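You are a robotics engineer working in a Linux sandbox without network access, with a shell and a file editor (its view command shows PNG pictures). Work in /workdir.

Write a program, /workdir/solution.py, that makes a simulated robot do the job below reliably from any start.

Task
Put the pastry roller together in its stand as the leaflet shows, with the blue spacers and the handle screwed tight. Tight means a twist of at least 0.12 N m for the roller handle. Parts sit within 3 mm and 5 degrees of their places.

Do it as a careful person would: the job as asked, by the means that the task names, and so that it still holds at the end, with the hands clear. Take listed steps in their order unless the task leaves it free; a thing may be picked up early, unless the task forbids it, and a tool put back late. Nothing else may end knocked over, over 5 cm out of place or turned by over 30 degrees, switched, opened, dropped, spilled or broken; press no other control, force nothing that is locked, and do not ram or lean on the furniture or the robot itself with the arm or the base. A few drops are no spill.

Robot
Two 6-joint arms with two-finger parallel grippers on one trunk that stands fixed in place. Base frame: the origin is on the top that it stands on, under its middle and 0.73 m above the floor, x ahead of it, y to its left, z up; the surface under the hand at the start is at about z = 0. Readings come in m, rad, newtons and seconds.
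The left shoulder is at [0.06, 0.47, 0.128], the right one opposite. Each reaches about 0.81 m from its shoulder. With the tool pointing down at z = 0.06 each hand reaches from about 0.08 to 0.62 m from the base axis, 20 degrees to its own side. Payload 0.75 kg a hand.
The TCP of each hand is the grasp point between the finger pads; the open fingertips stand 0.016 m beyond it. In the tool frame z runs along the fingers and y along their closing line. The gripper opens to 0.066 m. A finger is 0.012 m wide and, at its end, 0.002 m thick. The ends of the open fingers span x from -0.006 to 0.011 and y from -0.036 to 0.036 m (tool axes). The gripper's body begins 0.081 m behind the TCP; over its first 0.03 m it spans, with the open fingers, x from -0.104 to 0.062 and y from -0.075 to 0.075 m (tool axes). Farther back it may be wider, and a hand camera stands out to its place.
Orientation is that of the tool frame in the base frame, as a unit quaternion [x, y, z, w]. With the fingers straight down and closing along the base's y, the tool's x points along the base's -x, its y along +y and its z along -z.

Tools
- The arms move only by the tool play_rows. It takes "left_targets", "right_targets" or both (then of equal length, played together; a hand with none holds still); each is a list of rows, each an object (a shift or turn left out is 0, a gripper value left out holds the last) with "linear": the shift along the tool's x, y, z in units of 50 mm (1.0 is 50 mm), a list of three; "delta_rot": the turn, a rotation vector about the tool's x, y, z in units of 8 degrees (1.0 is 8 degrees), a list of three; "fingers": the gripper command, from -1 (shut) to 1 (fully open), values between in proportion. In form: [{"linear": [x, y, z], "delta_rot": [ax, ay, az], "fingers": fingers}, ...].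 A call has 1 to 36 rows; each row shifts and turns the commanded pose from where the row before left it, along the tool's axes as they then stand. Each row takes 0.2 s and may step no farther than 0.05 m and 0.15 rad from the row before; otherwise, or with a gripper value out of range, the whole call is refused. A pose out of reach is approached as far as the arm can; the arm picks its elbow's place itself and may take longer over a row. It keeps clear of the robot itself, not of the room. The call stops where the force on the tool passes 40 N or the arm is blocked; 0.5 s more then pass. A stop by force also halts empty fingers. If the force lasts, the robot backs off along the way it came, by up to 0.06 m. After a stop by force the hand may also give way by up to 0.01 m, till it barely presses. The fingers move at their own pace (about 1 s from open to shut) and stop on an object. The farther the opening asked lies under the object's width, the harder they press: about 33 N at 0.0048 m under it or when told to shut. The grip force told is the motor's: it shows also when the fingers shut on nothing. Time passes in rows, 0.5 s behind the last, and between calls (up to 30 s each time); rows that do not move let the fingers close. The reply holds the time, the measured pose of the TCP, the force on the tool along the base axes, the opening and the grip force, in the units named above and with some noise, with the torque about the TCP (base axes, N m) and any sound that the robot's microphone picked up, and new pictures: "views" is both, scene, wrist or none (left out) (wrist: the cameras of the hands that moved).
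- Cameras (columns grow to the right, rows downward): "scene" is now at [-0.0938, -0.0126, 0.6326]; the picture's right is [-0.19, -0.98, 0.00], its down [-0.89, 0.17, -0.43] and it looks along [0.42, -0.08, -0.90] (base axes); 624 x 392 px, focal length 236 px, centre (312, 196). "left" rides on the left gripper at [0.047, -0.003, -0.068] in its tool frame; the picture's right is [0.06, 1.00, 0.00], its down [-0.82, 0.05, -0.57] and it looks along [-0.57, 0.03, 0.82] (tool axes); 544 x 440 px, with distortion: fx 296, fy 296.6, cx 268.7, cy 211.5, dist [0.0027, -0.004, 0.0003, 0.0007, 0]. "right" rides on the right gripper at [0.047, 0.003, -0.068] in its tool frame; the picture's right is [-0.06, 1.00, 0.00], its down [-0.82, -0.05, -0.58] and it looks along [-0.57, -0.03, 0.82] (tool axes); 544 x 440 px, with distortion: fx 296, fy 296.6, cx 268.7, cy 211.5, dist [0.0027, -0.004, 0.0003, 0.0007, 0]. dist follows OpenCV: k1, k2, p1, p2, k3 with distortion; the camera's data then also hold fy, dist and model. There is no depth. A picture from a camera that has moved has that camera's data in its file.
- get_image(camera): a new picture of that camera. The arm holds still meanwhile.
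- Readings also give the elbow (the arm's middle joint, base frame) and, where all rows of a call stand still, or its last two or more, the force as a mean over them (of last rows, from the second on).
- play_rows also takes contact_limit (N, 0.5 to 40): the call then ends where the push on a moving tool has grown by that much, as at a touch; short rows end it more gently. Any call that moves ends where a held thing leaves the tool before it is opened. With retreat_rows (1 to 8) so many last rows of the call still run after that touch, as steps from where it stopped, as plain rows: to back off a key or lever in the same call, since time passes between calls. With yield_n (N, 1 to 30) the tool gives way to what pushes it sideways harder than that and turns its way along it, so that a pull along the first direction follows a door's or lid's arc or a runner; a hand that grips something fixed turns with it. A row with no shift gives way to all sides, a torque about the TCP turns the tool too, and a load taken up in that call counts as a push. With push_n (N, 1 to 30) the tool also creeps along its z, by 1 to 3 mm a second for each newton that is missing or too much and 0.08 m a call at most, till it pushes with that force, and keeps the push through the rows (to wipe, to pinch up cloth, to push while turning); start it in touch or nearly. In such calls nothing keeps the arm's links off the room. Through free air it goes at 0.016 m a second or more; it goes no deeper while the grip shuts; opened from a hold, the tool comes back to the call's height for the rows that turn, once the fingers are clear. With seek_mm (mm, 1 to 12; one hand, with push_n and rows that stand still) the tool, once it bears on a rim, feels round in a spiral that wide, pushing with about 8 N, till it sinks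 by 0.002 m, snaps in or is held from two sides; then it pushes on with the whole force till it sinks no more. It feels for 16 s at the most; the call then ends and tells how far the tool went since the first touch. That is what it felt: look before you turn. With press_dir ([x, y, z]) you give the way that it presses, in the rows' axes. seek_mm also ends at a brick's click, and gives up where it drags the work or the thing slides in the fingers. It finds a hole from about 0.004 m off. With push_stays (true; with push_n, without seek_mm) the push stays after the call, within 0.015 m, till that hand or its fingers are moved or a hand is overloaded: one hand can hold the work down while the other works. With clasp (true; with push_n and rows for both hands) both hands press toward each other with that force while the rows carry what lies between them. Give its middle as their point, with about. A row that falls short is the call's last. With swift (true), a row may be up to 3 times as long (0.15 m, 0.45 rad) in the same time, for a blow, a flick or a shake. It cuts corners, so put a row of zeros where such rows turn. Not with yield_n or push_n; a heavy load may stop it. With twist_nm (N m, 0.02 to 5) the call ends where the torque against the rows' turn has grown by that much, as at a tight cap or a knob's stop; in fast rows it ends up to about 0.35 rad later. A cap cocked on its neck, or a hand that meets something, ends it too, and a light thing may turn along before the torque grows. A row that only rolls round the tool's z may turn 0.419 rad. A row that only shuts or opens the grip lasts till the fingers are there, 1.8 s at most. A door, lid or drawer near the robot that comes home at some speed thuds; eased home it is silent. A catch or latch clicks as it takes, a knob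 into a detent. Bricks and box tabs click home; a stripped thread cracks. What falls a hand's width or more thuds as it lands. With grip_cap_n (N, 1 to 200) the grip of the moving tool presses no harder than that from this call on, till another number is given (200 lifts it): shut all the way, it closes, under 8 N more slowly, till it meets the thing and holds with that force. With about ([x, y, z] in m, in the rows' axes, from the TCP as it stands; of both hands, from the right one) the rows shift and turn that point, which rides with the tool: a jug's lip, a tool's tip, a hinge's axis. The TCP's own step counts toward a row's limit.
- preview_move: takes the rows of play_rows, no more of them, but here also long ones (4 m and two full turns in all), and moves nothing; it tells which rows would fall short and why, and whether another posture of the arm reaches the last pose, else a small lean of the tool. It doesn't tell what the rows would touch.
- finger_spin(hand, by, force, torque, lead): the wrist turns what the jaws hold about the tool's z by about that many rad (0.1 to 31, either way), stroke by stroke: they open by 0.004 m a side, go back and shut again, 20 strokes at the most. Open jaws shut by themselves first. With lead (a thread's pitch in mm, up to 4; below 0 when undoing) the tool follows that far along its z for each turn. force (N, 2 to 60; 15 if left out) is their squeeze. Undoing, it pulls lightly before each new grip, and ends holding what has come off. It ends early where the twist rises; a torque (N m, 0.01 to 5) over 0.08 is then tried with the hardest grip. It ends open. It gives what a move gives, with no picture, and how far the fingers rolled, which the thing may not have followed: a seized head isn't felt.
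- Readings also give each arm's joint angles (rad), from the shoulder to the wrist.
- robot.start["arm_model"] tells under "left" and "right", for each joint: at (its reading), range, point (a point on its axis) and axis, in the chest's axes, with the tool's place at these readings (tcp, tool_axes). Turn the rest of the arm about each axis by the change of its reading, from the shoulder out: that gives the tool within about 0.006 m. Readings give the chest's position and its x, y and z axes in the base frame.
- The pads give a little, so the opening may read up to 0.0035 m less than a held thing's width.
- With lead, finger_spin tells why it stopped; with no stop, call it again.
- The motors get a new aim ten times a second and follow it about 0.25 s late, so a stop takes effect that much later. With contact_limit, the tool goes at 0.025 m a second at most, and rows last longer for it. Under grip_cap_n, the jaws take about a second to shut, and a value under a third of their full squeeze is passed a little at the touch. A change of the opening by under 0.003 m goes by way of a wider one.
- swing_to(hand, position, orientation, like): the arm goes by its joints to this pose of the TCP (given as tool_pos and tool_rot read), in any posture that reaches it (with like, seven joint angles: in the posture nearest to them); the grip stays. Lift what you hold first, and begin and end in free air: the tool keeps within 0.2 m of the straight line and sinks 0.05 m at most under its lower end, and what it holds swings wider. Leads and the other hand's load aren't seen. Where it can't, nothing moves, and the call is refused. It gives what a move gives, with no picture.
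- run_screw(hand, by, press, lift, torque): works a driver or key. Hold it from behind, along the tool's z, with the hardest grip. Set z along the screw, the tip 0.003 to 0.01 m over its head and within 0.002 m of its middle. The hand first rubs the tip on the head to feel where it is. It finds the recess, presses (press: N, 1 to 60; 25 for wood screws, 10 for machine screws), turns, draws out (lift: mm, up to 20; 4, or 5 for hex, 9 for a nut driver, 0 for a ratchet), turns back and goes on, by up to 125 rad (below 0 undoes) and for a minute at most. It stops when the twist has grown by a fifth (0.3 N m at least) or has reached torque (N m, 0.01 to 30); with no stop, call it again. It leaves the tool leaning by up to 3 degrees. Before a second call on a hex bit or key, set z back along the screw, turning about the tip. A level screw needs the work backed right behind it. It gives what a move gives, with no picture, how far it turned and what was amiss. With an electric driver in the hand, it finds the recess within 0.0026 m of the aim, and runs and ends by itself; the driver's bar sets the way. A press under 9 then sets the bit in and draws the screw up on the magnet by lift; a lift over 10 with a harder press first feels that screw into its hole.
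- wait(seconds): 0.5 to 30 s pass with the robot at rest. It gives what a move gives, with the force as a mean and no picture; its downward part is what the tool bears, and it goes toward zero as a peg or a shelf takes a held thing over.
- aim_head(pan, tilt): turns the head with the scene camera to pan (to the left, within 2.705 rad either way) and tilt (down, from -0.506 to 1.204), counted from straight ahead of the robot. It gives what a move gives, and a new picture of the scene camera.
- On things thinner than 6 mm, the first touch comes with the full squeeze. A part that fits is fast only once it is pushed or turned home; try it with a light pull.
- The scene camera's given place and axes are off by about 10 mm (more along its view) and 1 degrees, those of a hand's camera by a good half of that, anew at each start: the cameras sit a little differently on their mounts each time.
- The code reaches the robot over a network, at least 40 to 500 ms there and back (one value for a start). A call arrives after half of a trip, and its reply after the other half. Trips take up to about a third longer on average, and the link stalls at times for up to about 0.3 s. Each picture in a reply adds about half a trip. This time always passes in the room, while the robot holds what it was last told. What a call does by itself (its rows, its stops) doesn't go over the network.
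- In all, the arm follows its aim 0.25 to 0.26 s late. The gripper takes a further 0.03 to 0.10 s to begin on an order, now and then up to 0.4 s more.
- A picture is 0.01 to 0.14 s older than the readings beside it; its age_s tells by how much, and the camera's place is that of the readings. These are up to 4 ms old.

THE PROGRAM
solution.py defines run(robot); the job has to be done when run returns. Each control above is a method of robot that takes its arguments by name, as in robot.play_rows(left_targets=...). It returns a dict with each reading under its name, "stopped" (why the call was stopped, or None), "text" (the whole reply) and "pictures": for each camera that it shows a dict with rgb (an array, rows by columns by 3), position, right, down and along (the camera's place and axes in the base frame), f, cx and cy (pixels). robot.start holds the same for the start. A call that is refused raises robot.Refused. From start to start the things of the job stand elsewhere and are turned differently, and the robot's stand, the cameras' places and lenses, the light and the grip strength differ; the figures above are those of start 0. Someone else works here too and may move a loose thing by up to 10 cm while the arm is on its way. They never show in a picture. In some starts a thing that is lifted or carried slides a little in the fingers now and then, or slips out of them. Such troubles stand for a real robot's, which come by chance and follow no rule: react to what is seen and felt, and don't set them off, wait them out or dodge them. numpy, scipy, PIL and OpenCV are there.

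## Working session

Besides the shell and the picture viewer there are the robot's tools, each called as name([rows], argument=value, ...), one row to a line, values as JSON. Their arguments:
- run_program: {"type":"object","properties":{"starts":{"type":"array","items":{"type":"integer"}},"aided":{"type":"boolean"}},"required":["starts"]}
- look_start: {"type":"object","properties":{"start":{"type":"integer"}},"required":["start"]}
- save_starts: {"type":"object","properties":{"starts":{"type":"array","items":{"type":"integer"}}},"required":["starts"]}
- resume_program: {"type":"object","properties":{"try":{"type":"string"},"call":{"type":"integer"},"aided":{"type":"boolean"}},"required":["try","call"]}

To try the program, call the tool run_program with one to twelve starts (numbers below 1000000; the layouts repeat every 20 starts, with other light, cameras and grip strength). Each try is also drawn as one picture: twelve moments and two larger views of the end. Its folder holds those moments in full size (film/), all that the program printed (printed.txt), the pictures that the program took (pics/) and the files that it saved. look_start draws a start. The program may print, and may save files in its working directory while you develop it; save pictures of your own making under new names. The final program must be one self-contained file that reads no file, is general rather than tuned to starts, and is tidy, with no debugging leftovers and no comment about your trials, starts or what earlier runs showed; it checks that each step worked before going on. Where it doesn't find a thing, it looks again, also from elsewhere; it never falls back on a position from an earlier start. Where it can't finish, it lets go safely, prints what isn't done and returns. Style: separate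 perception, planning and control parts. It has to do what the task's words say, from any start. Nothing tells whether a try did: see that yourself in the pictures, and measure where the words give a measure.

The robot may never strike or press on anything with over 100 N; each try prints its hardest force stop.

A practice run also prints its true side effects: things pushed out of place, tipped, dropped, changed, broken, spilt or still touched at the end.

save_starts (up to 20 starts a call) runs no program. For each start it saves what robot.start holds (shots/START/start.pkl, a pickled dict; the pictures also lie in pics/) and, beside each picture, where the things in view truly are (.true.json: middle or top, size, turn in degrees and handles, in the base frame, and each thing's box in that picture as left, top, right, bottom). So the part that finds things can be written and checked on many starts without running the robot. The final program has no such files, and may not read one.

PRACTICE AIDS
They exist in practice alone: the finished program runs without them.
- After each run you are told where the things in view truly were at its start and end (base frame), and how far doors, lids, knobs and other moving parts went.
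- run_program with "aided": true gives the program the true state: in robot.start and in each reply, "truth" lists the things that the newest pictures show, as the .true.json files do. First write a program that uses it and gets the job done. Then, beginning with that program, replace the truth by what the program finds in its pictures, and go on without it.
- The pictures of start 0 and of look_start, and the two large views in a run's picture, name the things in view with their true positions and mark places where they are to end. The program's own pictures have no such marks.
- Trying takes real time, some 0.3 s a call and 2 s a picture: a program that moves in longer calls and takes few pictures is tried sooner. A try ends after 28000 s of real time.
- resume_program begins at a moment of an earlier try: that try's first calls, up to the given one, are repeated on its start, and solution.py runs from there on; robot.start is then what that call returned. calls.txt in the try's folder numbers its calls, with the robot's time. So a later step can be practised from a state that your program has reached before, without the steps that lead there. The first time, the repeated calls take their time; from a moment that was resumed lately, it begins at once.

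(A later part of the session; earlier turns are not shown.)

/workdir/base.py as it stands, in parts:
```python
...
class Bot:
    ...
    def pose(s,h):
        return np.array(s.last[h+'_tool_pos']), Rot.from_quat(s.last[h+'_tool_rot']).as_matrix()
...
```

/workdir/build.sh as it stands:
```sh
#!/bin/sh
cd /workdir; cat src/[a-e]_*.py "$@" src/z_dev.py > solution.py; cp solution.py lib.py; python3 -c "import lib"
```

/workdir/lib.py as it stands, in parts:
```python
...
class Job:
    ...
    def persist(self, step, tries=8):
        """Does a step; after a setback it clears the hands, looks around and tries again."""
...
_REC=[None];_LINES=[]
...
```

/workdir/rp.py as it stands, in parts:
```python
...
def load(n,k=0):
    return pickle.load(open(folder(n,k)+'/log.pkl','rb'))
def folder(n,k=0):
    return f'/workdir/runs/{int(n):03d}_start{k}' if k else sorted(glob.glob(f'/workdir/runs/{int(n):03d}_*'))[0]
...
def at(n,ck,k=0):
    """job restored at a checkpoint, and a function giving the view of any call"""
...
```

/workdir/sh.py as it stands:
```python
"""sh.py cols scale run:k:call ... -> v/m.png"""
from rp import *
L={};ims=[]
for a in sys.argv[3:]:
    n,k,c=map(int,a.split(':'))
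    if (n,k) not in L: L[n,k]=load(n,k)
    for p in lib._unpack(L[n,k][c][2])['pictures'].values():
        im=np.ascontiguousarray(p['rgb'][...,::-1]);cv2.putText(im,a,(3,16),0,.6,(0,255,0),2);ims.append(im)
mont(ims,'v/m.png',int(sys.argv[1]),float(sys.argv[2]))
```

```bash
cd /workdir && cat src/a_geometry.py; cat src/z_dev.py; cat x_mischief.py; cat rp.py; cat ax.py; cat final.py
```

```text
"""Assembles the pastry roller: axle into the stand, wheels and blue spacers in turn, handle on top.

The file has five parts: shapes and kinematics, perception, planning, control, and the job itself.
Poses are 4 x 4 matrices, lengths are in metres and angles in radians.
"""
from contextlib import suppress
from copy import copy
from dataclasses import dataclass, field, replace
from itertools import product

import cv2
import numpy as np
from numpy.linalg import inv, norm
from scipy.optimize import linear_sum_assignment
from scipy.spatial.transform import Rotation

MM = 0.001
DEG = np.pi / 180
X, Y, Z = 0, 1, 2


class Setback(Exception):
    """A step did not work out; the job looks at the bench afresh and tries it again."""


class Stopped(Setback):
    """The robot ended a move by itself: on a force, on a twist, or because the load fell."""


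# ======================================================================================
# Shapes and kinematics
# ======================================================================================

def frame(rotation=np.eye(3), position=(0, 0, 0)):
    rotation, position = np.asarray(rotation, float), np.asarray(position, float)
    pose = np.zeros(np.broadcast_shapes(rotation.shape[:-2], position.shape[:-1]) + (4, 4))
    pose[..., :3, :3], pose[..., :3, 3], pose[..., 3, 3] = rotation, position, 1
    return pose


def shift(x=0.0, y=0.0, z=0.0):
    return frame(position=np.stack(np.broadcast_arrays(x, y, z), -1))


def turn(axis, angle):
    i, j = (axis + 1) % 3, (axis + 2) % 3
    pose = np.tile(np.eye(4), np.shape(angle) + (1, 1))
    pose[..., i, i] = pose[..., j, j] = np.cos(angle)
    pose[..., j, i], pose[..., i, j] = np.sin(angle), -np.sin(angle)
    return pose


def nudge(six):
    """The pose made of a shift and a rotation vector."""
    return frame(Rotation.from_rotvec(six[..., 3:]).as_matrix(), six[..., :3])


def as_six(pose):
    spin = Rotation.from_matrix(pose[..., :3, :3]).as_rotvec()
    return np.concatenate([pose[..., :3, 3], spin], -1)


def apply(pose, points):
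    return points @ pose[..., :3, :3].swapaxes(-1, -2) + pose[..., None, :3, 3]


def unit(vectors):
    return vectors / (norm(vectors, axis=-1, keepdims=True) + 1e-12)


def first(pair):
    return pair[0]


def wrap(angle, period=2 * np.pi):
    return (angle + period / 2) % period - period / 2


def tilt_of(pose):
    return np.arccos(np.clip(pose[..., Z, Z], -1, 1))


def yaw_of(pose):
    return np.arctan2(pose[..., Y, X], pose[..., X, X])


def spread(across, along, tilt, yaw):
    """Standard deviations of a pose, given in millimetres and degrees about its own z axis."""
    return np.array([across * MM, across * MM, along * MM, tilt * DEG, tilt * DEG, yaw * DEG])


@dataclass(frozen=True)
class Section:
    """A round or hexagonal length of a part; radius is measured to the flats."""
    radius: float
    low: float
    high: float
    colour: tuple = (0, 0, 0)  # RGB direction in which it stands out, zero where unknown
    hexagon: bool = False
    rough: float = 0.0


def section(radius, low, high, colour=(0, 0, 0), hexagon=False, rough=0.1):
    return Section(radius * MM, low * MM, high * MM, colour, hexagon, rough * MM)


@dataclass(frozen=True, eq=False)
class Shape:
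    """A part with its origin in the middle of its foot and z along its axis."""
    name: str
    sections: tuple = ()
    rims: tuple = ()  # edges that lie inside the silhouette, seen from above
    bore: float = 0.0  # radius of a hole right through
    lines: tuple = ()  # straight edges as (from, to, a point on the inner side, colour)
    rests: tuple = ()  # the ways it can lie, as (tilt, height of its coloured part's middle)

    @property
    def height(self):
        return max((part.high for part in self.sections), default=0)

    @property
    def hexagonal(self):
        return any(s.hexagon for s in self.sections + self.rims)


WHITE, BLACK, BLUE, RED = (0, .3, 1), (-1, -.6, 0), (-1, -.3, .6), (.4, -1, -.2)
BROWN, WOOD, METAL, SHADE = (.85, -1, -.2), (1, .2, -1), (-.7, .1, 1), (-1, -1, -1)
GLINT = (1, 1, 1)  # for shiny things, whose edges show as any change of hue rather than of brightness

WHEEL = Shape("wheel", (section(10.9, 0, 20, WHITE), section(27.7, 9.5, 10.5, WHITE, rough=0.4)),
              rims=(section(10.8, 19.7, 19.7),), bore=4.3 * MM,
              rests=((0, 10 * MM), (28 * DEG, 14 * MM)))
SPACER = Shape("blue spacer", (section(12, 0, 10, BLUE),), bore=4.3 * MM,
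               rests=((0, 5 * MM), (25 * DEG, 9 * MM), (45 * DEG, 12 * MM), (90 * DEG, 12 * MM)))
RED_SPACER = Shape("red spacer", (section(12, 0, 20, RED),), rests=((0, 10 * MM),))
STAND = Shape("stand", (section(60, 0, 12, BLACK), section(24, 12, 50, BLACK)),
              rims=(section(14.8, 50, 50, hexagon=True),), rests=((0, 25 * MM),))
HANDLE = Shape("handle", (section(13, 0, 4, METAL, rough=0.6), section(12, 4, 62.3, BROWN, True),
                          section(10.6, 62.3, 64, BROWN, True)),
               rims=(section(12, 4, 4, BROWN, True), section(10.6, 64, 64, hexagon=True, rough=0.3)),
               rests=((0, 32 * MM), (91 * DEG, 12.6 * MM)))
AXLE = Shape("axle", (section(10.5, 0, 2, BROWN, True), section(11.8, 2, 60, BROWN, True, 0.25),
                      section(13, 60.2, 63.2, METAL), section(4, 60, 174, GLINT, rough=0.3),
                      section(3.75, 174, 188, rough=0.2), section(2.9, 188, 189)),
             rims=(section(13, 63.2, 63.2, METAL), section(2.9, 189, 189)),
             rests=((0, 32 * MM),))
# A fallen axle lies flat, or with its rod or its grip on something else.
TUMBLES = ((92 * DEG, 13 * MM), (76 * DEG, 19 * MM), (104 * DEG, 42 * MM))
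TIP = Shape("axle's tip", (section(3.7, -15, -1), section(2.9, -1, 0)))
CUP = Shape("cup", (section(23.3, 0, 30, SHADE),), rests=((0, 15 * MM),))
MAST = Shape("mast", (section(45, 0, 40), section(30, 40, 300)))
ARM_BASE = Shape("arm base", (section(103, 0, 190),))

# The leaflet's steps: each part, and the height in the stand at which its foot comes to rest.
LEAFLET = [(shape, height * MM) for shape, height in (
    (AXLE, 16), (WHEEL, 80), (SPACER, 100), (WHEEL, 110), (SPACER, 130), (WHEEL, 140), (SPACER, 160),
    (WHEEL, 170), (HANDLE, 196))]
KIT = [shape for shape, _ in LEAFLET] + 3 * [RED_SPACER]
THREAD_TURNS, THREAD_PITCH = 4, 1.25 * MM

BOARD_SIZE, BOARD_TOP = np.array([0.34, 0.76]), 9 * MM
BOARD_CORNERS = np.c_[np.array([(1, 1), (-1, 1), (-1, -1), (1, -1)]) * BOARD_SIZE / 2, np.zeros(4)]
BOARD = Shape("board", lines=tuple((BOARD_CORNERS[i - 1], BOARD_CORNERS[i], np.zeros(3), WOOD)
                                   for i in range(4)))

FULL_GAP = 66 * MM
PINCH = np.array([1.0, 0.0, 16.0]) * MM  # where a held part's axis leaves the fingertips
# Cross-sections of a finger in the tool frame: z, least x, greatest x, inner y, outer y.
FINGER = np.array([(16, -2.24, 7.8, 0, 1.63), (-20, -15.35, 14.8, 3.66, 17.8),
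                   (-40, -22.6, 20, 5.6, 27), (-58, -26, 26, 7, 28)]) * MM


def finger_corners(gap, side, levels=FINGER):
    return np.array([[(x, side * (gap / 2 + y), z) for x in (x0, x1) for y in (y0, y1)]
                     for z, x0, x1, y0, y1 in levels])


def finger_shape(gap):
    """The edges of both fingertips that the hand's camera sees against the background."""
    lines = []
    for side in (1, -1):
        tip, root = finger_corners(gap, side)[:2]
        inside = (tip.mean(0) + root.mean(0)) / 2
        lines += [(a, b, inside, SHADE)
                  for a, b in ((tip[0], root[0]), (tip[0], tip[2]), (tip[3], root[3]))]
    return Shape("fingers", lines=tuple(lines))


@dataclass(eq=False)
class Thing:
    shape: Shape
    pose: np.ndarray

    @property
    def middle(self):
        return (self.pose @ shift(z=self.shape.height / 2))[:3, 3]

    @property
    def upright(self):
        return tilt_of(self.pose) < 10 * DEG

    @property
    def lying(self):
        return tilt_of(self.pose) > 55 * DEG

    @property
    def tumbled(self):
        return self.shape is AXLE and tilt_of(self.pose) > 30 * DEG


def distance_to(thing, points):
    local = apply(inv(thing.pose), points)
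    radial, z = norm(local[..., :2], axis=-1), local[..., Z]
    nearest = np.inf
    for part in thing.shape.sections:
        out = radial - part.radius * (1.155 if part.hexagon else 1)
        over = np.maximum(part.low - z, z - part.high)
        outside = np.hypot(np.maximum(out, 0), np.maximum(over, 0))
        nearest = np.minimum(nearest, outside + np.minimum(np.maximum(out, over), 0))
    return nearest


@dataclass
class Bench:
    """What is known to be on the table."""
    board: Thing
    fixed: list  # the robot's own parts and the axle's cup
    stand: Thing = None
    built: list = field(default_factory=list)  # what sits in the stand, from the axle up
    loose: list = field(default_factory=list)

    @property
    def things(self):
        return self.fixed + [self.stand] * bool(self.stand) + self.built + self.loose

    @property
    def entry(self):
        """Where the next part's foot enters: the socket's mouth, or else the axle's tip."""
        host = self.built[0] if self.built else self.stand
        return host.pose @ shift(z=host.shape.height)

    @property
    def seat(self):
        """Where the next part's foot comes to rest."""
        return self.stand.pose @ shift(z=LEAFLET[len(self.built)][1])

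    @property
    def complete(self):
        """Whether the stand and all the parts that are still needed have been found."""
        needed = [shape for shape, _ in LEAFLET[len(self.built):]]
        return self.stand and all(len(self.of(shape)) >= needed.count(shape) for shape in needed)

    def of(self, shape):
        return [thing for thing in self.loose if thing.shape is shape]

    def without(self, thing):
        return replace(self, loose=[other for other in self.loose if other is not thing])

    def move_stand(self, pose):
        for thing in self.built:
            thing.pose = pose @ inv(self.stand.pose) @ thing.pose
        self.stand.pose = pose

    def on_board(self, points):
        return (points - self.board.pose[:3, 3]) @ self.board.pose[:3, :2]

    def floor(self, points):
        """Height of what a thing would rest on: the table, the board or the stand's plate."""
        height = BOARD_TOP * (np.abs(self.on_board(points)) < BOARD_SIZE / 2).all(-1)
        if self.stand:
            plate = STAND.sections[0]
            height += plate.high * (norm(points[..., :2] - self.stand.pose[:2, 3], axis=-1) < plate.radius)
        return height

    def room(self, points, skip=None):
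        """Distance from each point to the things and to the leaflet that leans behind the board."""
        beyond = self.on_board(points)[..., X] - BOARD_SIZE[X] / 2
        nearest = np.maximum(0.33 * points[..., Z] - 0.94 * beyond, points[..., Z] - 0.28)
        low, high = points.reshape(-1, 3).min(0) - 0.16, points.reshape(-1, 3).max(0) + 0.16
        for thing in self.things:
            if thing is not skip and ((low < thing.middle) & (thing.middle < high))[:2].all():
                nearest = np.minimum(nearest, distance_to(thing, points))
        return nearest


class Linkage:
    """One arm: the pose that its joints read as, and the pose that hand and camera truly have."""

    # Spread of the errors: base pose, joint zeros, sag of shoulder and elbow, camera mount.
    ERROR_SPREAD = np.r_[spread(5, 3, .4, .4), np.full(6, .03), .03, .03, spread(2, 2, .6, .6)]

    def __init__(self, model, chest, mount):
        points = np.array(model["point"]) + chest
        upper = points[3] - points[1]
        outward = np.cross(model["axis"][1], (0, 0, 1))
        self.shoulder = points[1]
        self.upper, self.fore = norm(upper), norm(points[5] - points[3])
        self.palm = norm(np.add(model["tcp"], chest) - points[5])
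        self.crook = np.arctan2(upper @ outward, upper[Z]) - model["at"][1]
        self.signs = np.where([1, 0, 0, 1, 0, 1], np.sign(model["axis"][0][Z]), 1)
        self.limits = np.delete(np.array(model["range"]), 2, 0)
        self.mount = mount  # the camera in the tool frame, as read
        self.jaws = inv(mount)  # the tool frame in the camera, as seen
        self.errors = np.zeros(len(self.ERROR_SPREAD))

    def elbow(self, q):
        return (shift(*self.shoulder) @ turn(Z, q[..., 0]) @ turn(Y, q[..., 1] + self.crook)
                @ shift(z=self.upper) @ turn(Y, q[..., 2] - self.crook))

    def read_pose(self, q):
        return (self.elbow(q) @ shift(z=self.fore) @ turn(Z, q[..., 3]) @ turn(Y, q[..., 4])
                @ shift(z=self.palm) @ turn(Z, q[..., 5]))

    def read_joints(self, pose):
        """The elbow-up posture that reads as this pose."""
        wrist = pose[..., :3, 3] - self.palm * pose[..., :3, Z] - self.shoulder
        far = norm(wrist, axis=-1)
        cosine = (far ** 2 - self.upper ** 2 - self.fore ** 2) / (2 * self.upper * self.fore)
        bend = np.arccos(np.clip(cosine, -1, 1))
        lift = np.arctan2(self.fore * np.sin(bend), self.upper + self.fore * np.cos(bend))
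        q = np.zeros(np.shape(far) + (6,))
        q[..., 0] = np.arctan2(wrist[..., Y], wrist[..., X])
        q[..., 1] = np.arccos(wrist[..., Z] / far) - lift - self.crook
        q[..., 2] = bend + self.crook
        rest = inv(self.elbow(q)) @ pose
        q[..., 3] = np.arctan2(rest[..., Y, Z], rest[..., X, Z])
        q[..., 4] = tilt_of(rest)
        q[..., 5] = np.arctan2(rest[..., Z, Y], -rest[..., Z, X])
        return q

    def levers(self, q):
        """How far the wrist hangs out from the shoulder and from the elbow."""
        fore = self.fore * np.sin(q[..., 1] + q[..., 2])
        return np.stack([fore + self.upper * np.sin(q[..., 1] + self.crook), fore], -1)

    def camera(self, q, errors=None):
        errors = self.errors if errors is None else errors
        true = q + errors[6:12]
        true[..., 1:3] += errors[12:14] * self.levers(q)
        foot = shift(*self.shoulder[:2])
        base = foot @ nudge(errors[:6]) @ inv(foot)
        return base @ self.read_pose(true) @ self.mount @ nudge(errors[14:])

    def hand(self, q):
        return self.camera(q) @ self.jaws

    def joints(self, hand):
        """The posture in which the hand truly has this pose."""
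        q = self.read_joints(hand)
        for _ in range(4):
            q = self.read_joints(hand @ inv(self.hand(q)) @ self.read_pose(q))
        return q

    def freedom(self, q):
        """Angle left before a joint limit, a stretched elbow or a straight wrist."""
        low = np.maximum(self.limits[:, 0] + .05, (-1.9, -1.0, .5, -2.0, .35, -np.pi))
        high = np.minimum(self.limits[:, 1] - .05, (1.9, np.pi, 2.85, 2.0, np.pi, np.pi))
        folded = (self.levers(q)[..., 0] - 0.12) * 5
        return np.minimum(np.minimum(q - low, high - q).min(-1), folded)




# ---- dev only
import pickle as _pk, time as _tm, traceback as _tb, os as _os
np.set_printoptions(precision=2, suppress=True, linewidth=200)
def _pack(r):
    r=dict(r)
    if 'pictures' in r: r['pictures']={c:dict(p,rgb=cv2.imencode('.png',p['rgb'])[1]) for c,p in r['pictures'].items()}
    return r
def _unpack(r):
    r=dict(r)
    if 'pictures' in r: r['pictures']={c:dict(p,rgb=cv2.imdecode(p['rgb'],1)) for c,p in r['pictures'].items()}
    return r
class Rec:
    def __init__(s,robot): s.r=robot;s.start=robot.start;s.Refused=robot.Refused;s.log=[('start',{},_pack(robot.start))]
    def __getattr__(s,n):
        def f(**kw):
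            try: t=_tm.time();r=getattr(s.r,n)(**kw);r['real']=_tm.time()-t
            except s.Refused as e:
                s.log.append((n,kw,{'refused':str(e)}));raise
            s.log.append((n,kw,_pack(r)))
            if r.get('stopped'): dbg('STOPPED',r['stopped'])
            for l in r.get('text','').split('\n'):
                if 'sound' in l or 'heard' in l: dbg('SOUND',l)
            return r
        return f
_REC=[None];_LINES=[]
def dbg(*a):
    l=f'[{len(_REC[0].log)-1 if _REC[0] else 0}] '+' '.join(f'{x:.2f}' if isinstance(x,(float,np.floating)) else str(x) for x in a)
    _LINES.append(l)
    if _os.environ.get('DEVPRINT'): print(l)
class _P(_pk.Pickler):
    def persistent_id(s,o):
        if isinstance(o,Rec): return ('robot',)
        if isinstance(o,type) and globals().get(o.__name__) is o: return ('g',o.__name__)
        if isinstance(o,Shape):
            for k,v in globals().items():
                if v is o: return ('g',k)
    def reducer_override(s,o):
        if globals().get(type(o).__name__) is type(o):
            d=dict(o.__dict__)
            import copyreg
            return (copyreg._reconstructor,(type(o),object,None),d)
        return NotImplemented
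def checkpoint(job,name):
    if _REC[0] and not _os.environ.get('OFFLINE'):
        n=len(_REC[0].log)-1;_P(open(f'ck_{n}.pkl','wb')).dump(job);dbg('CHECKPOINT',name)
def restore(path):
    _REC[0].log=_pk.load(open(_os.path.dirname(path)+'/log.pkl','rb'))[:int(path.split('_')[-1][:-4])+1]
    class U(_pk.Unpickler):
        def persistent_load(s,p): return _REC[0] if p[0]=='robot' else globals()[p[1]]
    return U(open(path,'rb')).load()
def six(pose): return as_six(pose) * np.repeat([1000, 1 / DEG], 3)
_persist=Job.persist
def _p(job,step,*a):
    _persist(job,step,*a);checkpoint(job,step.__name__+' %d real %.0f t %.0f'%(len(job.bench.built),_tm.time()-_T0,max(a.reply['t'] for a in job.arms)))
    if _REC[0] and not _os.environ.get('OFFLINE'): open('dbg.txt','w').write('\n'.join(_LINES)+'\n')
Job.persist=_p
_T0=_tm.time()
def carry_on(job):
    while len(job.bench.built)<len(LEAFLET): job.persist(job.add_part)
    job.persist(job.screw_handle,3);job.clear_hands()
_run=run
def run(robot):
    rec=_REC[0]=Rec(robot);t=_tm.time();c=_tm.process_time()
    try: _run(rec)
    except Exception: print(_tb.format_exc()[-250:]);_LINES.append(_tb.format_exc())
    finally:
        import resource;print('real %.0f cpu %.0f mem %.0f'%(_tm.time()-t,_tm.process_time()-c,resource.getrusage(0).ru_maxrss/1000))
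        _pk.dump(rec.log,open('log.pkl','wb'));open('dbg.txt','w').write('\n'.join(_LINES)+'\n')

# dev: provoke drops and slides
_fetch,_take=Job.fetch,Job.take
def _plan(job):
    if not hasattr(job,'mis'):
        r=np.random.default_rng(int(abs(job.robot.start['left_tool_pos'][0])*1e4+abs(job.robot.start['right_tool_pos'][1])*1e8))
        job.mis={0:'drop',8:r.choice(['drop','slide','drop']),int(r.choice([1,3,5,7])):'drop',int(r.choice([2,4,6])):'drop'};job.mr=r
        dbg('MISCHIEF',job.mis)
    return job.mis
def _f(job,shape):
    arm=_fetch(job,shape);n=len(job.bench.built)
    if _plan(job).get(n)=='drop':
        del job.mis[n]
        e=plan_mounting(job.bench,arm.linkage,arm.load)[1]@shift(z=APPROACH)@inv(arm.load.pose)@beside(arm.load)
        e=min(e,key=lambda h:norm((h-arm.hand)[:3,3]))
        route=plan_route(job.bench,arm.linkage,arm.q,arm.linkage.joints(e),arm.gap,arm.load)
        arm.follow(route[:max(2,int(len(route)*job.mr.uniform(.4,1)))]);arm.grip(arm.gap+.008);arm.send([row()]*3);arm.grip(0);dbg('DROPPED',shape.name)
        raise Stopped('dropped '+shape.name)
    return arm
def _t(job,arm,thing):
    n=len(job.bench.built)
    if _plan(job).get(n)=='slide' and thing.upright:
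        del job.mis[n];d=shift(z=job.mr.uniform(.012,.03));dbg('SLID',d[2,3]*1000)
        arm.slide(d@arm.hand);thing.pose=d@thing.pose
    _take(job,arm,thing)
Job.fetch,Job.take=_f,_t
"""offline helpers: replay of logs, overlays"""
import pickle,glob,sys,os
os.environ.setdefault('DEVPRINT','1')
import lib
from lib import *
from mont import mont
def load(n,k=0):
    return pickle.load(open(folder(n,k)+'/log.pkl','rb'))
def folder(n,k=0):
    return f'/workdir/runs/{int(n):03d}_start{k}' if k else sorted(glob.glob(f'/workdir/runs/{int(n):03d}_*'))[0]
class Stop(BaseException): pass
class Replay:
    class Refused(Exception): pass
    def __init__(s,log,upto=None): s.log=log;s.i=0;s.start=lib._unpack(log[0][2]);s.upto=upto or len(log)
    def __getattr__(s,n):
        def f(**kw):
            s.i+=1
            if s.i>=s.upto: raise Stop('end')
            name,k,r=s.log[s.i]
            if name!=n or k.get('views')!=kw.get('views'): raise Stop(f'diverged at {s.i}: {n} vs {name}')
            if 'refused' in r: raise s.Refused(r['refused'])
            return lib._unpack(r)
        return f
def overlay(view,things,scale=2,others=(),crop=None,gain=1):
    im=cv2.resize(np.clip(view.image[...,::-1]*float(gain),0,255).astype(np.uint8),None,fx=scale,fy=scale,interpolation=cv2.INTER_CUBIC)
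    for t in things:
        o=Outline(view,t,others)
        for p,m in zip(o.pixels,o.matched()):
            cv2.circle(im,tuple((((p+.5)*scale-.5)*16).astype(int)),16,(0,255,0) if m else (0,0,255),-1,cv2.LINE_AA,4)
    if crop is not None:
        x,y,w,h=[int(c*scale) for c in crop];im=cv2.copyMakeBorder(im,h,h,w,w,cv2.BORDER_CONSTANT)[y+h-h//2:y+h+h//2,x+w-w//2:x+w+w//2]
    return im
def truth(log):
    T={}
    for n,k,r in log:
        for t in r.get('truth',[]) or []:
            T[(t['name'],tuple(np.round(t['centre'],3)))]=t
    return list(T.values())
def at(n,ck,k=0):
    """job restored at a checkpoint, and a function giving the view of any call"""
    log=load(n,k);d=folder(n,k)
    os.environ['OFFLINE']='1';R=Replay(log);R.i=ck;rec=lib._REC[0]=lib.Rec(R);rec.log=list(log[:ck+1])
    job=lib.restore(f'{d}/ck_{ck}.pkl')
    def view(i):
        r=lib._unpack(log[i][2]);(c,p),=r['pictures'].items();v=View(p)
        if c=='scene': v.pose=v.pose@job.head_error;return v
        a=job.arms[c=='right'];tool=frame((v.pose @ inv(a.linkage.mount))[:3, :3], r[c+"_tool_pos"])
        return v.ride(a.linkage,a.linkage.read_joints(tool),r[c+'_finger_gap'])
    return job,view,log
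def unroll(v,pose,z0,z1,half=18,s=10):
    """picture resampled on the plane through the axis that faces the camera; mm grid ticks"""
    eye=(inv(pose)@v.pose)[:3,3];u=unit(np.cross(UP,eye))
    a,z=np.meshgrid(np.arange(-half,half,1/s),np.arange(z1,z0,-1/s))
    P=apply(pose,(a[...,None]*u+z[...,None]*UP)*MM)
    im=cv2.remap(np.ascontiguousarray(v.image[...,::-1]).astype(np.uint8),v.pixels(P).astype(np.float32),None,cv2.INTER_CUBIC)
    for k in range(z0,z1):
        y=int((z1-k)*s);cv2.line(im,(0,y),(14 if k%5==0 else 6,y),(255,0,0),1)
        if k%5==0: cv2.putText(im,str(k),(14,y+4),0,.35,(255,0,0),1)
    for k in range(-half,half):
        x=int((k+half)*s);cv2.line(im,(x,0),(x,14 if k%5==0 else 6),(255,0,0),1)
    def circ(r,h,col=(0,255,0)):
        t=np.arange(0,360,8)*DEG;p=np.c_[r*np.cos(t),r*np.sin(t),np.full(len(t),h)]*MM;n=np.cross(u,UP)
        p=eye+(p-eye)*(-(eye@n)/((p-eye)@n))[:,None]
        for q in p/MM: cv2.circle(im,(int((q@u+half)*s),int((z1-q[2])*s)),1,col,-1)
    return im,circ
def topview(v,pose,z,half=14,s=16,gain=1):
    """picture resampled on the plane z (mm) of a pose; circ draws circles"""
    eye=(inv(pose)@v.pose)[:3,3]/MM
    x,y=np.meshgrid(np.arange(-half,half,1/s),np.arange(half,-half,-1/s))
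    P=apply(pose,np.dstack([x,y,np.full(x.shape,z)])*MM)
    im=cv2.remap(np.ascontiguousarray(v.image[...,::-1]).astype(np.uint8),v.pixels(P).astype(np.float32),None,cv2.INTER_CUBIC)
    im=np.clip(im*float(gain),0,255).astype(np.uint8)
    def circ(r,h,col=(0,255,0)):
        t=np.arange(0,360,15)*DEG;p=np.c_[r*np.cos(t),r*np.sin(t),np.full(len(t),h)]
        p=eye+(p-eye)*(z-eye[2])/(h-eye[2])
        for q in p: cv2.circle(im,(int((q[0]+half)*s),int((half-q[1])*s)),1,col,-1)
    return im,circ
def aims_of(log,arms,i0,i1=None):
    """per call: arm, aims of all rows, q before, q after (from rows; re-anchored at swings)"""
    out=[];P={a.name:a.linkage.read_pose(a.aim) for a in arms};L={a.name:a.linkage for a in arms}
    def q(r,n): return L[n].read_joints(frame(Rotation.from_quat(r[n+'_tool_rot']).as_matrix(),r[n+'_tool_pos']))
    last=log[i0][2]
    for i in range(i0+1,i1 or len(log)):
        n,k,r=log[i]
        if 'left_tool_pos' not in r: continue
        if n=='swing_to': P[k['hand']]=frame(Rotation.from_quat(k['orientation']).as_matrix(),k['position'])
        for h in P:
            if h+'_targets' in k:
                A=[L[h].read_joints(P[h])]
                for row in k[h+'_targets']:
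                    P[h]=P[h]@nudge(np.r_[np.array(row.get('linear',[0,0,0]))*.05,np.array(row.get('delta_rot',[0,0,0]))*8*DEG]);A.append(L[h].read_joints(P[h]))
                out.append((i,h,np.array(A),q(last,h),q(r,h),np.delete(r[h+'_joint angles'],2)*L[h].signs))
        last=r
    return out
"""ax.py run start from to : dbg lines with truth of a part"""
import os;os.environ['DEVPRINT']=''
from rp import *
import re
n,s,a,b=map(int,sys.argv[1:5]);name=(sys.argv+['axle'])[5];log=load(n,s);last=None
for l in open(folder(n,s)+'/dbg.txt'):
    m=re.match(r'\[(\d+)\]',l)
    if not m or not a<=int(m[1])<=b or re.search(r' find |stock|settle|MISCH',l): continue
    T=[t for t in log[int(m[1])][2].get('truth',[]) if name in t['name']][:1]
    t=''.join(' | %d %d %d y%d t%d'%(*np.round(np.array(t['centre'])*1000),wrap(t['yaw']-30,60),t['tilt']) for t in T)
    l=re.sub(r'(\.\d)\d',r'\1',l[:l.find('[',3)])[:0]+l[:l.find('[',3)]+re.sub(r'(\.\d)\d',r'\1',l[l.find('[',3):])
    print(re.sub(' +',' ',l.strip())[:95]+(t if t!=last else ''));last=t
import glob,re
s=''.join(open(f).read() for f in sorted(glob.glob('/workdir/src/[a-e]_*.py')))
s=''.join(l for l in s.splitlines(True) if not re.search(r'\bdbg\(',l)).rstrip()+'\n'
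open('/workdir/solution.py','w').write(s)
compile(s,'solution.py','exec')
for i,l in enumerate(s.split('\n'),1):
    if len(l)>112: print('long',i,len(l),l.strip()[:60])
print(len(s.split('\n')),'lines')
```

```bash
cd /workdir && export OMP_NUM_THREADS=1 && ./build.sh >/dev/null && cp final_v1.py solution.py && cat o30.py; cat o22.py; for s in 85 92 77 93; do echo == $s; grep -n "load\|fetch axle\|SETBACK\|DROPPED\|CHECKPOINT" runs/023_start$s/dbg.txt | awk '/CHECKPOINT add_part 1/{exit} {print}' | cut -d: -f2- | sed 's/  */ /g' | cut -c1-110 | head -24; done
```

```text
import os,faulthandler;os.environ['DEVPRINT']='';faulthandler.dump_traceback_later(240,exit=True)
from rp import *
def ck(s): return min(int(f.split('_')[-1][:-4]) for f in glob.glob(folder(21,s)+'/ck_*'))
ims=[]
for s,h0,ag,tk,calls in ((57,64,(66,68),73,(75,77,79,90,92,94,107,109,111,120)),(65,62,(65,67),70,(72,74,76,87,89,91,105,107,109,121))):
    job,view,log=at(21,ck(s),s);b=job.bench
    h=[i for i in range(h0+1) if log[i][0]=='aim_head'][-1]
    fn=f'v/ax{s}.npy'
    if not os.path.exists(fn):
        b=b.without(b.of(AXLE)[0]);np.save(fn,find([AXLE],[view(h)],b)[0].pose)
        ax=Thing(AXLE,np.load(fn));V=[view(c) for c in (h,)+ag];grope(ax,V);fit_resting(ax,V,[]);fit_resting(ax,V,[]);np.save(fn,ax.pose)
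    b.loose=[];ax=Thing(AXLE,np.load(fn))
    for c in ag:
        v=view(c);still_there(b,ax,v);T=[t for t in log[c][2]['truth'] if 'axle' in t['name']][0]
        print(s,c,lib._LINES[-1][5:],'z %.0f/%.0f tilt %.0f/%d'%(ax.middle[2]*1000,T['centre'][2]*1000,tilt_of(ax.pose)/DEG,T['tilt']))
    0 and ims.append(overlay(v,[ax],2.5,crop=(262,170,150,340)))
    n=list(log[c][2]['pictures'])[0];arm=job.arms[n=='right'];arm.reply=log[tk][2];L=in_fingers(ax,arm.hand)
    for c in calls:
        v=view(c)
        try: find_load(L,v)
        except Setback as e: print(e)
        w=Thing(AXLE,v.pose@v.linkage.jaws@L.pose);T=[t for t in log[c][2]['truth'] if 'axle' in t['name']][0]
        if 0: print(' ',c,lib._LINES[-1].split()[2],((w.pose@shift(z=.03))[:2,3]-T['centre'][:2])*1000,'dz %.1f tilt %.0f/%d yaw %.0f'%((w.middle[2]-T['centre'][2])*1000,tilt_of(w.pose)/DEG,T['tilt'],wrap(yaw_of(w.pose)/DEG-T['yaw'],60)))
        if c in calls[2::3]: print('     true-stand',(T['centre']-b.stand.pose[:3,3])*1000,'est',(w.middle-b.stand.pose[:3,3])*1000,'q',v.q,'hand z',(v.pose@v.linkage.jaws)[:3,2]);ims.append(overlay(view(c-2),[b.stand],1.5))
        if c==calls[2]: ims.append(overlay(view(c),[w,b.stand],1.5))
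mont([ims[i] for i in (0,1,4,5)],'v/m.png',2,0.8)
import os;os.environ['DEVPRINT']=''
from rp import *
import time
S={s.name:s for s in (AXLE,HANDLE,WHEEL,SPACER)}
sc={}
for f in sorted(glob.glob('v/loads_*.pkl')):
    n,k=map(int,f[8:-4].split('_'));ck=min(int(f.split('_')[-1][:-4]) for f in glob.glob(folder(n,k)+'/ck_*.pkl'))
    job,view,log=at(n,ck,k);last=None
    for c,name,pose in pickle.load(open(f,'rb')):
        if not last or last.shape.name!=name: last=Thing(S[name],pose)
        v=view(c);t0=time.time()
        try: find_load(last,v)
        except Setback as e: pass
        w=Thing(last.shape,v.pose@v.linkage.jaws@last.pose)
        T=min([t for t in log[c][2]['truth'] if name in t['name']],key=lambda t:norm(t['centre']-w.middle),default=None)
        line=lib._LINES[-1];s=float(line.split()[2]);sc.setdefault(name,[]).append(s)
        if T and (s<.65 or time.time()-t0>.25 or abs(T['tilt']-tilt_of(w.pose)/DEG)>3.5): print(k,c,name,line[line.index('load')+5:-10],'dz %.1f tilt %.0f/%d %.1fs'%((w.middle[2]-T['centre'][2])*1000,tilt_of(w.pose)/DEG,T['tilt'],time.time()-t0))
print({k:round(np.mean(v),3) for k,v in sc.items()})
== 85
[48] CHECKPOINT survey 0 real 431 t 198
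[48] fetch axle right True [380.62 52.44 103.49] 0.03 tilt -27.00 28.00 [ 0.96 0.64 1.12 0.22 0.95 -0.51]
[57] load 0.77 [-0.65 -1.2 1.54 -0.46 -0.05 0.63] gap 6.80
[61] DROPPED axle
[61] SETBACK dropped axle
[63] load 0.25 [ -0.27 4.74 -69.65 1.71 -0.13 0.05] gap 2.00
[75] fetch axle left True [357.63 41.15 42.28] 75.22 tilt -55.00 28.00 [-0.85 0.56 1.43 -0.4 1.01 -1.46]
[84] load 0.72 [ -0.33 3.27 -44.5 1.51 0.25 -0.02] gap 6.90
[86] load 0.74 [ 1.84 -1.19 1.38 -0.46 -0.88 0.07] gap 6.90
[88] load 0.60 [ 7.91 -1.29 -6.47 -0.58 -3.47 0.01] gap 6.90
[105] SETBACK the axle is not in its place
[132] SETBACK no axle is in sight
[152] SETBACK no axle is in sight
[172] SETBACK no axle is in sight
[191] SETBACK no axle is in sight
[210] SETBACK the stand is not in sight
[229] SETBACK no axle is within reach
[230] CHECKPOINT clear_hands 0 real 3431 t 1063
== 92
[48] CHECKPOINT survey 0 real 331 t 183
[48] fetch axle left True [324. 55.17 103.71] 0.06 tilt -27.00 28.00 [-0.87 0.3 1.68 -0.43 0.83 0.93]
[57] load 0.60 [ 0.31 -4.15 -2.29 -1.28 -0.26 2.06] gap 7.30
[61] DROPPED axle
[61] SETBACK dropped axle
[63] load 0.25 [ -1.27 -0.16 -115.65 -0.07 0.45 0.06] gap 9.10
[76] fetch axle right True [420.3 -71.32 27.23] 87.96 tilt 55.00 28.00 [ 0.65 0.54 1.66 0.95 0.74 -2.34]
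[82] fetch axle right True [423.86 -80.11 25.39] 88.88 tilt 70.00 28.00 [ 0.73 0.56 1.47 0.38 0.89 -1.68]
[84] fetch axle right True [422.07 -76.72 27.25] 87.72 tilt 70.00 28.00 [ 0.74 0.55 1.48 0.35 0.86 -1.64]
[94] load 0.78 [-0.19 0.98 -1.38 0.62 0.67 1.1 ] gap 7.30
[96] load 0.75 [-0.01 0.41 0.53 -0.03 1.19 3.47] gap 7.30
[98] load 0.70 [ 32.7 5.09 2.82 4.09 -27.09 -0.1 ] gap 7.30
[103] load 0.74 [-2.1 1.8 0.31 0.82 0.76 -0.47] gap 7.30
[107] load 0.97 [-2.04 -2.12 0.28 -0.7 0.32 0.53] gap 7.10
[109] load 0.97 [-0.03 -0.19 0.4 -0.08 0.05 0.06] gap 7.10
[111] load 0.96 [ 0.34 -0.13 0.32 -0.03 -0.31 0.05] gap 7.10
[130] SETBACK the axle is not in its place
[162] fetch axle right True [255.81 -96.4 65.09] 58.62 tilt -55.00 28.00 [ 1.17 0.44 1.53 -0.19 1.41 0.93]
[170] load 0.60 [-1.23 0.06 -0.14 0.06 1.56 -0.79] gap 7.30
[172] load 0.57 [ 1.44 0.13 0.22 0.01 -1.76 -0.03] gap 7.30
[174] load 0.70 [ 3.94 -3.42 -59.93 -0.96 -1.87 0.38] gap 7.30
[192] SETBACK the axle is not in its place
[217] SETBACK no axle is in sight
[237] SETBACK no axle is in sight
== 77
[47] CHECKPOINT survey 0 real 351 t 175
[47] fetch axle left True [325.31 96.18 103.67] 0.09 tilt -27.00 28.00 [-0.94 0.13 1.91 0.06 0.67 -0.24]
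[61] load 0.82 [ 0.84 -0.03 -0.49 0.22 -0.02 -1.25] gap 6.90
[65] DROPPED axle
[65] SETBACK dropped axle
[73] fetch axle left True [244.94 157.82 22.97] 89.12 tilt -55.00 28.00 [-1.3 0.05 2.5 1.46 0.59 1.68]
[82] load 0.69 [ 4.82 -1.96 -32.7 -0.7 -2.02 0.1 ] gap 7.10
[84] load 0.57 [ 0.91 0.22 -16.72 0.04 -0.42 0.01] gap 7.10
[86] load 0.89 [ 0.34 -0.4 0.47 -0.21 -0.27 0.03] gap 7.10
[104] SETBACK the axle is not in its place
[137] fetch axle right True [ 293.95 -228.37 23.89] 88.64 tilt -55.00 28.00 [ 1.18 0.14 2.37 -1.2 0.74 -1.71]
[148] load 0.70 [ 0.81 -0.03 -43.44 -0.5 0.01 -0.19] gap 6.90
[150] load 0.62 [ 0.5 0.74 1.4 0.36 -0.26 -0.01] gap 6.90
[152] load 0.63 [ 0.46 0.18 1.8 0.14 -0.31 -0. ] gap 6.90
[173] SETBACK the axle is not in its place
[209] fetch axle left True [165.58 14.12 21.99] 101.34 tilt 55.00 28.00 [-1.5 0.33 2.11 1.56 0.56 -2.55]
[215] fetch axle left True [163.28 15.93 23.03] 100.78 tilt 55.00 28.00 [-1.47 0.3 2.18 1.8 0.51 -2.83]
[217] fetch axle left True [163.69 17.12 25.27] 98.90 tilt 55.00 28.00 [-1.48 0.3 2.12 1.5 0.51 -2.5 ]
[222] fetch axle left True [160.36 18.37 24.43] 99.86 tilt -55.00 28.00 [-1.5 0.3 2.15 1.6 0.54 0.51]
[225] fetch axle left True [167.37 14.34 24.4 ] 100.17 tilt 55.00 28.00 [-1.46 0.3 2.15 1.69 0.49 -2.69]
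[231] fetch axle left True [161.69 17.53 24.36] 99.71 tilt 55.00 28.00 [-1.52 0.32 2.07 1.32 0.61 -2.29]
[233] fetch axle left True [162.75 16.37 26.02] 98.59 tilt 55.00 28.00 [-1.48 0.3 2.12 1.48 0.51 -2.48]
[238] fetch axle left True [159.82 18.69 24.67] 99.81 tilt -55.00 28.00 [-1.52 0.31 2.12 1.48 0.57 0.65]
[241] SETBACK the axle could not be taken
== 93
[47] CHECKPOINT survey 0 real 348 t 192
[47] fetch axle left True [397.56 140.4 103.48] 0.16 tilt -27.00 28.00 [-0.66 0.15 1.9 -0.39 0.73 0.82]
[57] load 0.69 [-0.27 -2.97 -0.67 -1.68 0.04 0.27] gap 6.90
[61] DROPPED axle
[61] SETBACK dropped axle
[70] fetch axle left True [273.54 184.8 22.4 ] 89.50 tilt -55.00 28.00 [-0.62 -0.02 2.62 -1.66 0.54 -1.63]
[78] load 0.68 [ 4.08 2.93 -16.34 1.16 -1.45 0.03] gap 6.80
[81] load 1.00 [-5.99 -4.74 0.35 -2.52 3.15 -0.04] gap 6.80
[83] load 1.00 [-2.3 -1.68 0.36 -0.84 1.16 0.01] gap 6.80
[94] load 1.00 [-0.09 -1.73 0.5 -0.81 0.01 0. ] gap 6.80
[97] load 1.00 [-0.29 1.03 0.37 0.45 0.17 -0.01] gap 6.80
[99] load 1.00 [-0.11 -0.05 0.14 -0.09 0.2 0.01] gap 6.80
[101] load 1.00 [-0.99 -0.46 0.45 -0.21 0.44 0. ] gap 6.80
[110] load 1.00 [-0.89 -3.17 0.57 -1.47 0.34 0.02] gap 6.90
[113] load 0.93 [-1.43 1.69 0.56 0.83 0.65 -0.01] gap 6.80
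[115] load 1.00 [ 0.82 0.55 -0.02 0.21 -0.27 0. ] gap 6.80
[117] load 1.00 [-2.14 -1.49 0.24 -0.69 1.03 0.02] gap 6.80
[124] load 0.94 [-0.71 0.24 0. 0.11 0.34 -0. ] gap 6.90
[127] load 0.89 [-1.05 -0.21 0.97 -0.06 0.3 -0.02] gap 6.90
[129] load 1.00 [-0.44 -0.38 0.55 -0.17 0.26 0.02] gap 6.90
[131] load 0.76 [ 2.32 2.05 -0.11 0.85 -0.96 -0.03] gap 6.90
[142] load 0.78 [ 0.37 -1.27 0.21 -0.7 -0.03 0.01] gap 7.30
[145] load 1.00 [-2.89 -0.66 0.72 -0.21 1.31 0.02] gap 7.30
[147] load 1.00 [-1.4 -0.02 0.68 -0.01 0.66 -0.01] gap 7.20
```

```bash
cd /workdir && export OMP_NUM_THREADS=1 && python3 sh.py 3 0.9 23:85:84 23:92:98 23:92:174 23:77:82 23:77:148 23:93:78 && echo ok
```

```text
ok
```

View /workdir/v/m.png

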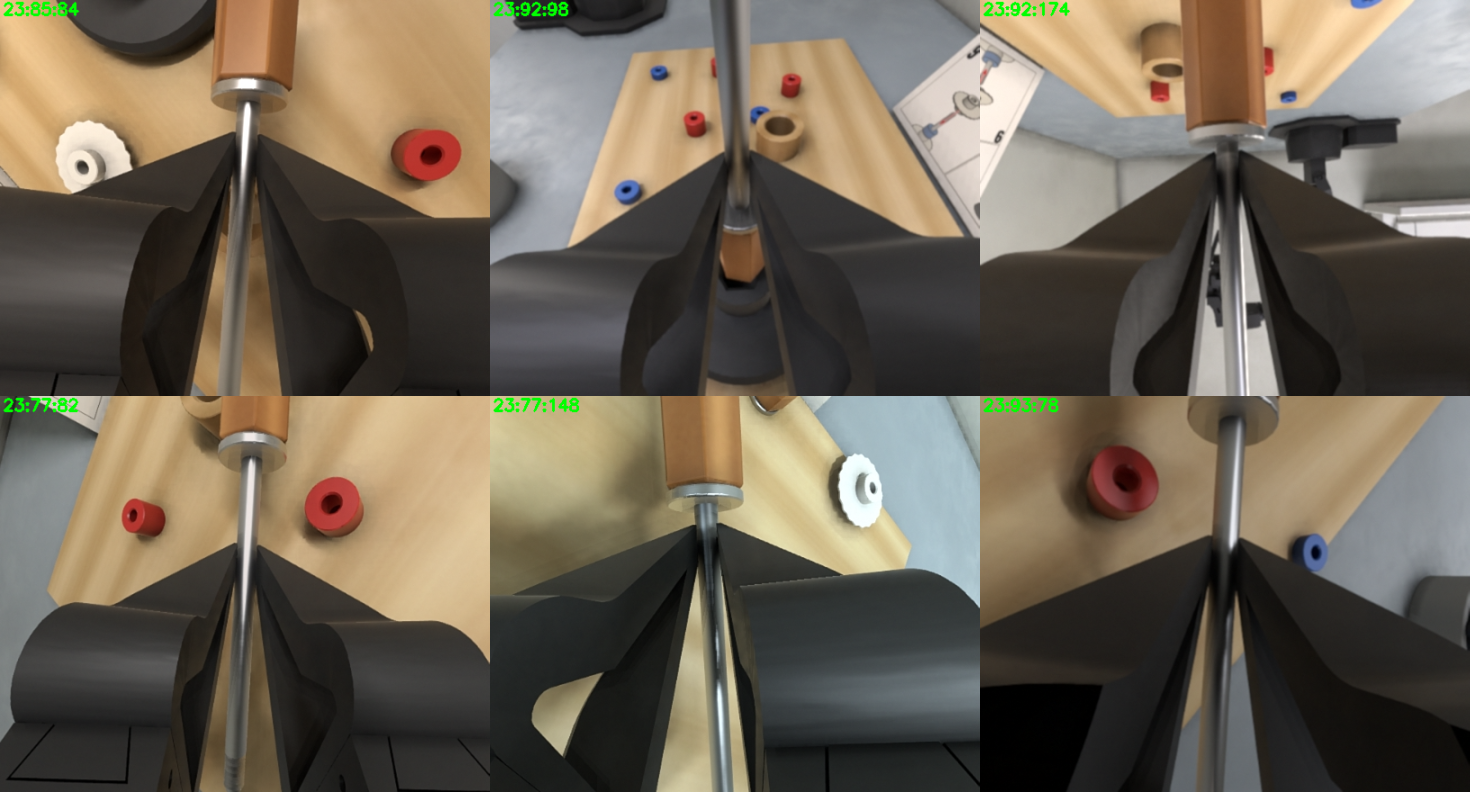

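```bash
cd /workdir && export OMP_NUM_THREADS=1 && ./build.sh x_mischief.py >/dev/null && cp final_v1.py solution.py && cp lib.py lib23.py && cat > o35.py <<'E'
"""replay run from survey checkpoint, record find_load inputs of axles"""
import os;os.environ['DEVPRINT']=''
from rp import *
n=int(sys.argv[1])
for s in map(int,sys.argv[2:]):
    ck=min(int(f.split('_')[-1][:-4]) for f in glob.glob(folder(n,s)+'/ck_*'))
    job,view,log=at(n,ck,s);rec=[];fl=lib.find_load;st=lib.still_there;rec2=[]
    def f(load,v):
        rec.append((len(lib._REC[0].log)-1,id(load),load.pose.copy(),load));return fl(load,v)
    def g(b,t,v):
        rec2.append((len(lib._REC[0].log)-1,t.pose.copy(),[(x.shape.name,x.pose.copy()) for x in b.loose if x is not t],b.stand.pose.copy()));return st(b,t,v)
    lib.find_load=f;lib.still_there=g
    lib._REC[0].r.upto=min(len(log),{85:106,92:193}.get(s,400))
    try: job.persist(job.add_part)
    except BaseException as e: print(s,'ended',repr(e))
    lib.find_load=fl;lib.still_there=st
    pickle.dump(([r[:3] for r in rec],rec2),open(f'v/axl_{n}_{s}.pkl','wb'));print(s,len(rec),len(rec2),flush=True)
E
ls -d runs/023*; (timeout 560 python3 o35.py 23 85 92 93 76 83 > v/a.txt 2>&1 &) ; timeout 560 python3 o35.py 23 77 87 > v/b.txt 2>&1; sleep 5; cat v/a.txt v/b.txt
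```

```text
runs/023_start76
runs/023_start77
runs/023_start78
runs/023_start80
runs/023_start81
runs/023_start83
runs/023_start85
runs/023_start87
runs/023_start92
runs/023_start93
Trying again, as dropped axle.
Trying again, as the axle is not in its place.
85 ended Stop('end')
85 5 4
Trying again, as dropped axle.
Trying again, as the axle is not in its place.
Trying again, as the axle is not in its place.
92 ended Stop('end')
92 12 9
Trying again, as dropped axle.
Trying again, as the axle does not go into its place.
Trying again, as there is no clear way for the arm.
Trying again, as there is no clear way for the arm.
Trying again, as there is no clear way for the arm.
Trying again, as there is no clear way for the arm.
Trying again, as there is no clear way for the arm.
93 ended Setback('there is no clear way for the arm')
93 27 6
Trying again, as the fingers did not get the axle.
Trying again, as dropped axle.
76 5 7
Trying again, as dropped axle.
Trying again, as the axle is not in its place.
Trying again, as the axle is not in its place.
Trying again, as the axle could not be taken.
77 10 23
Trying again, as dropped axle.
87 13 4
```

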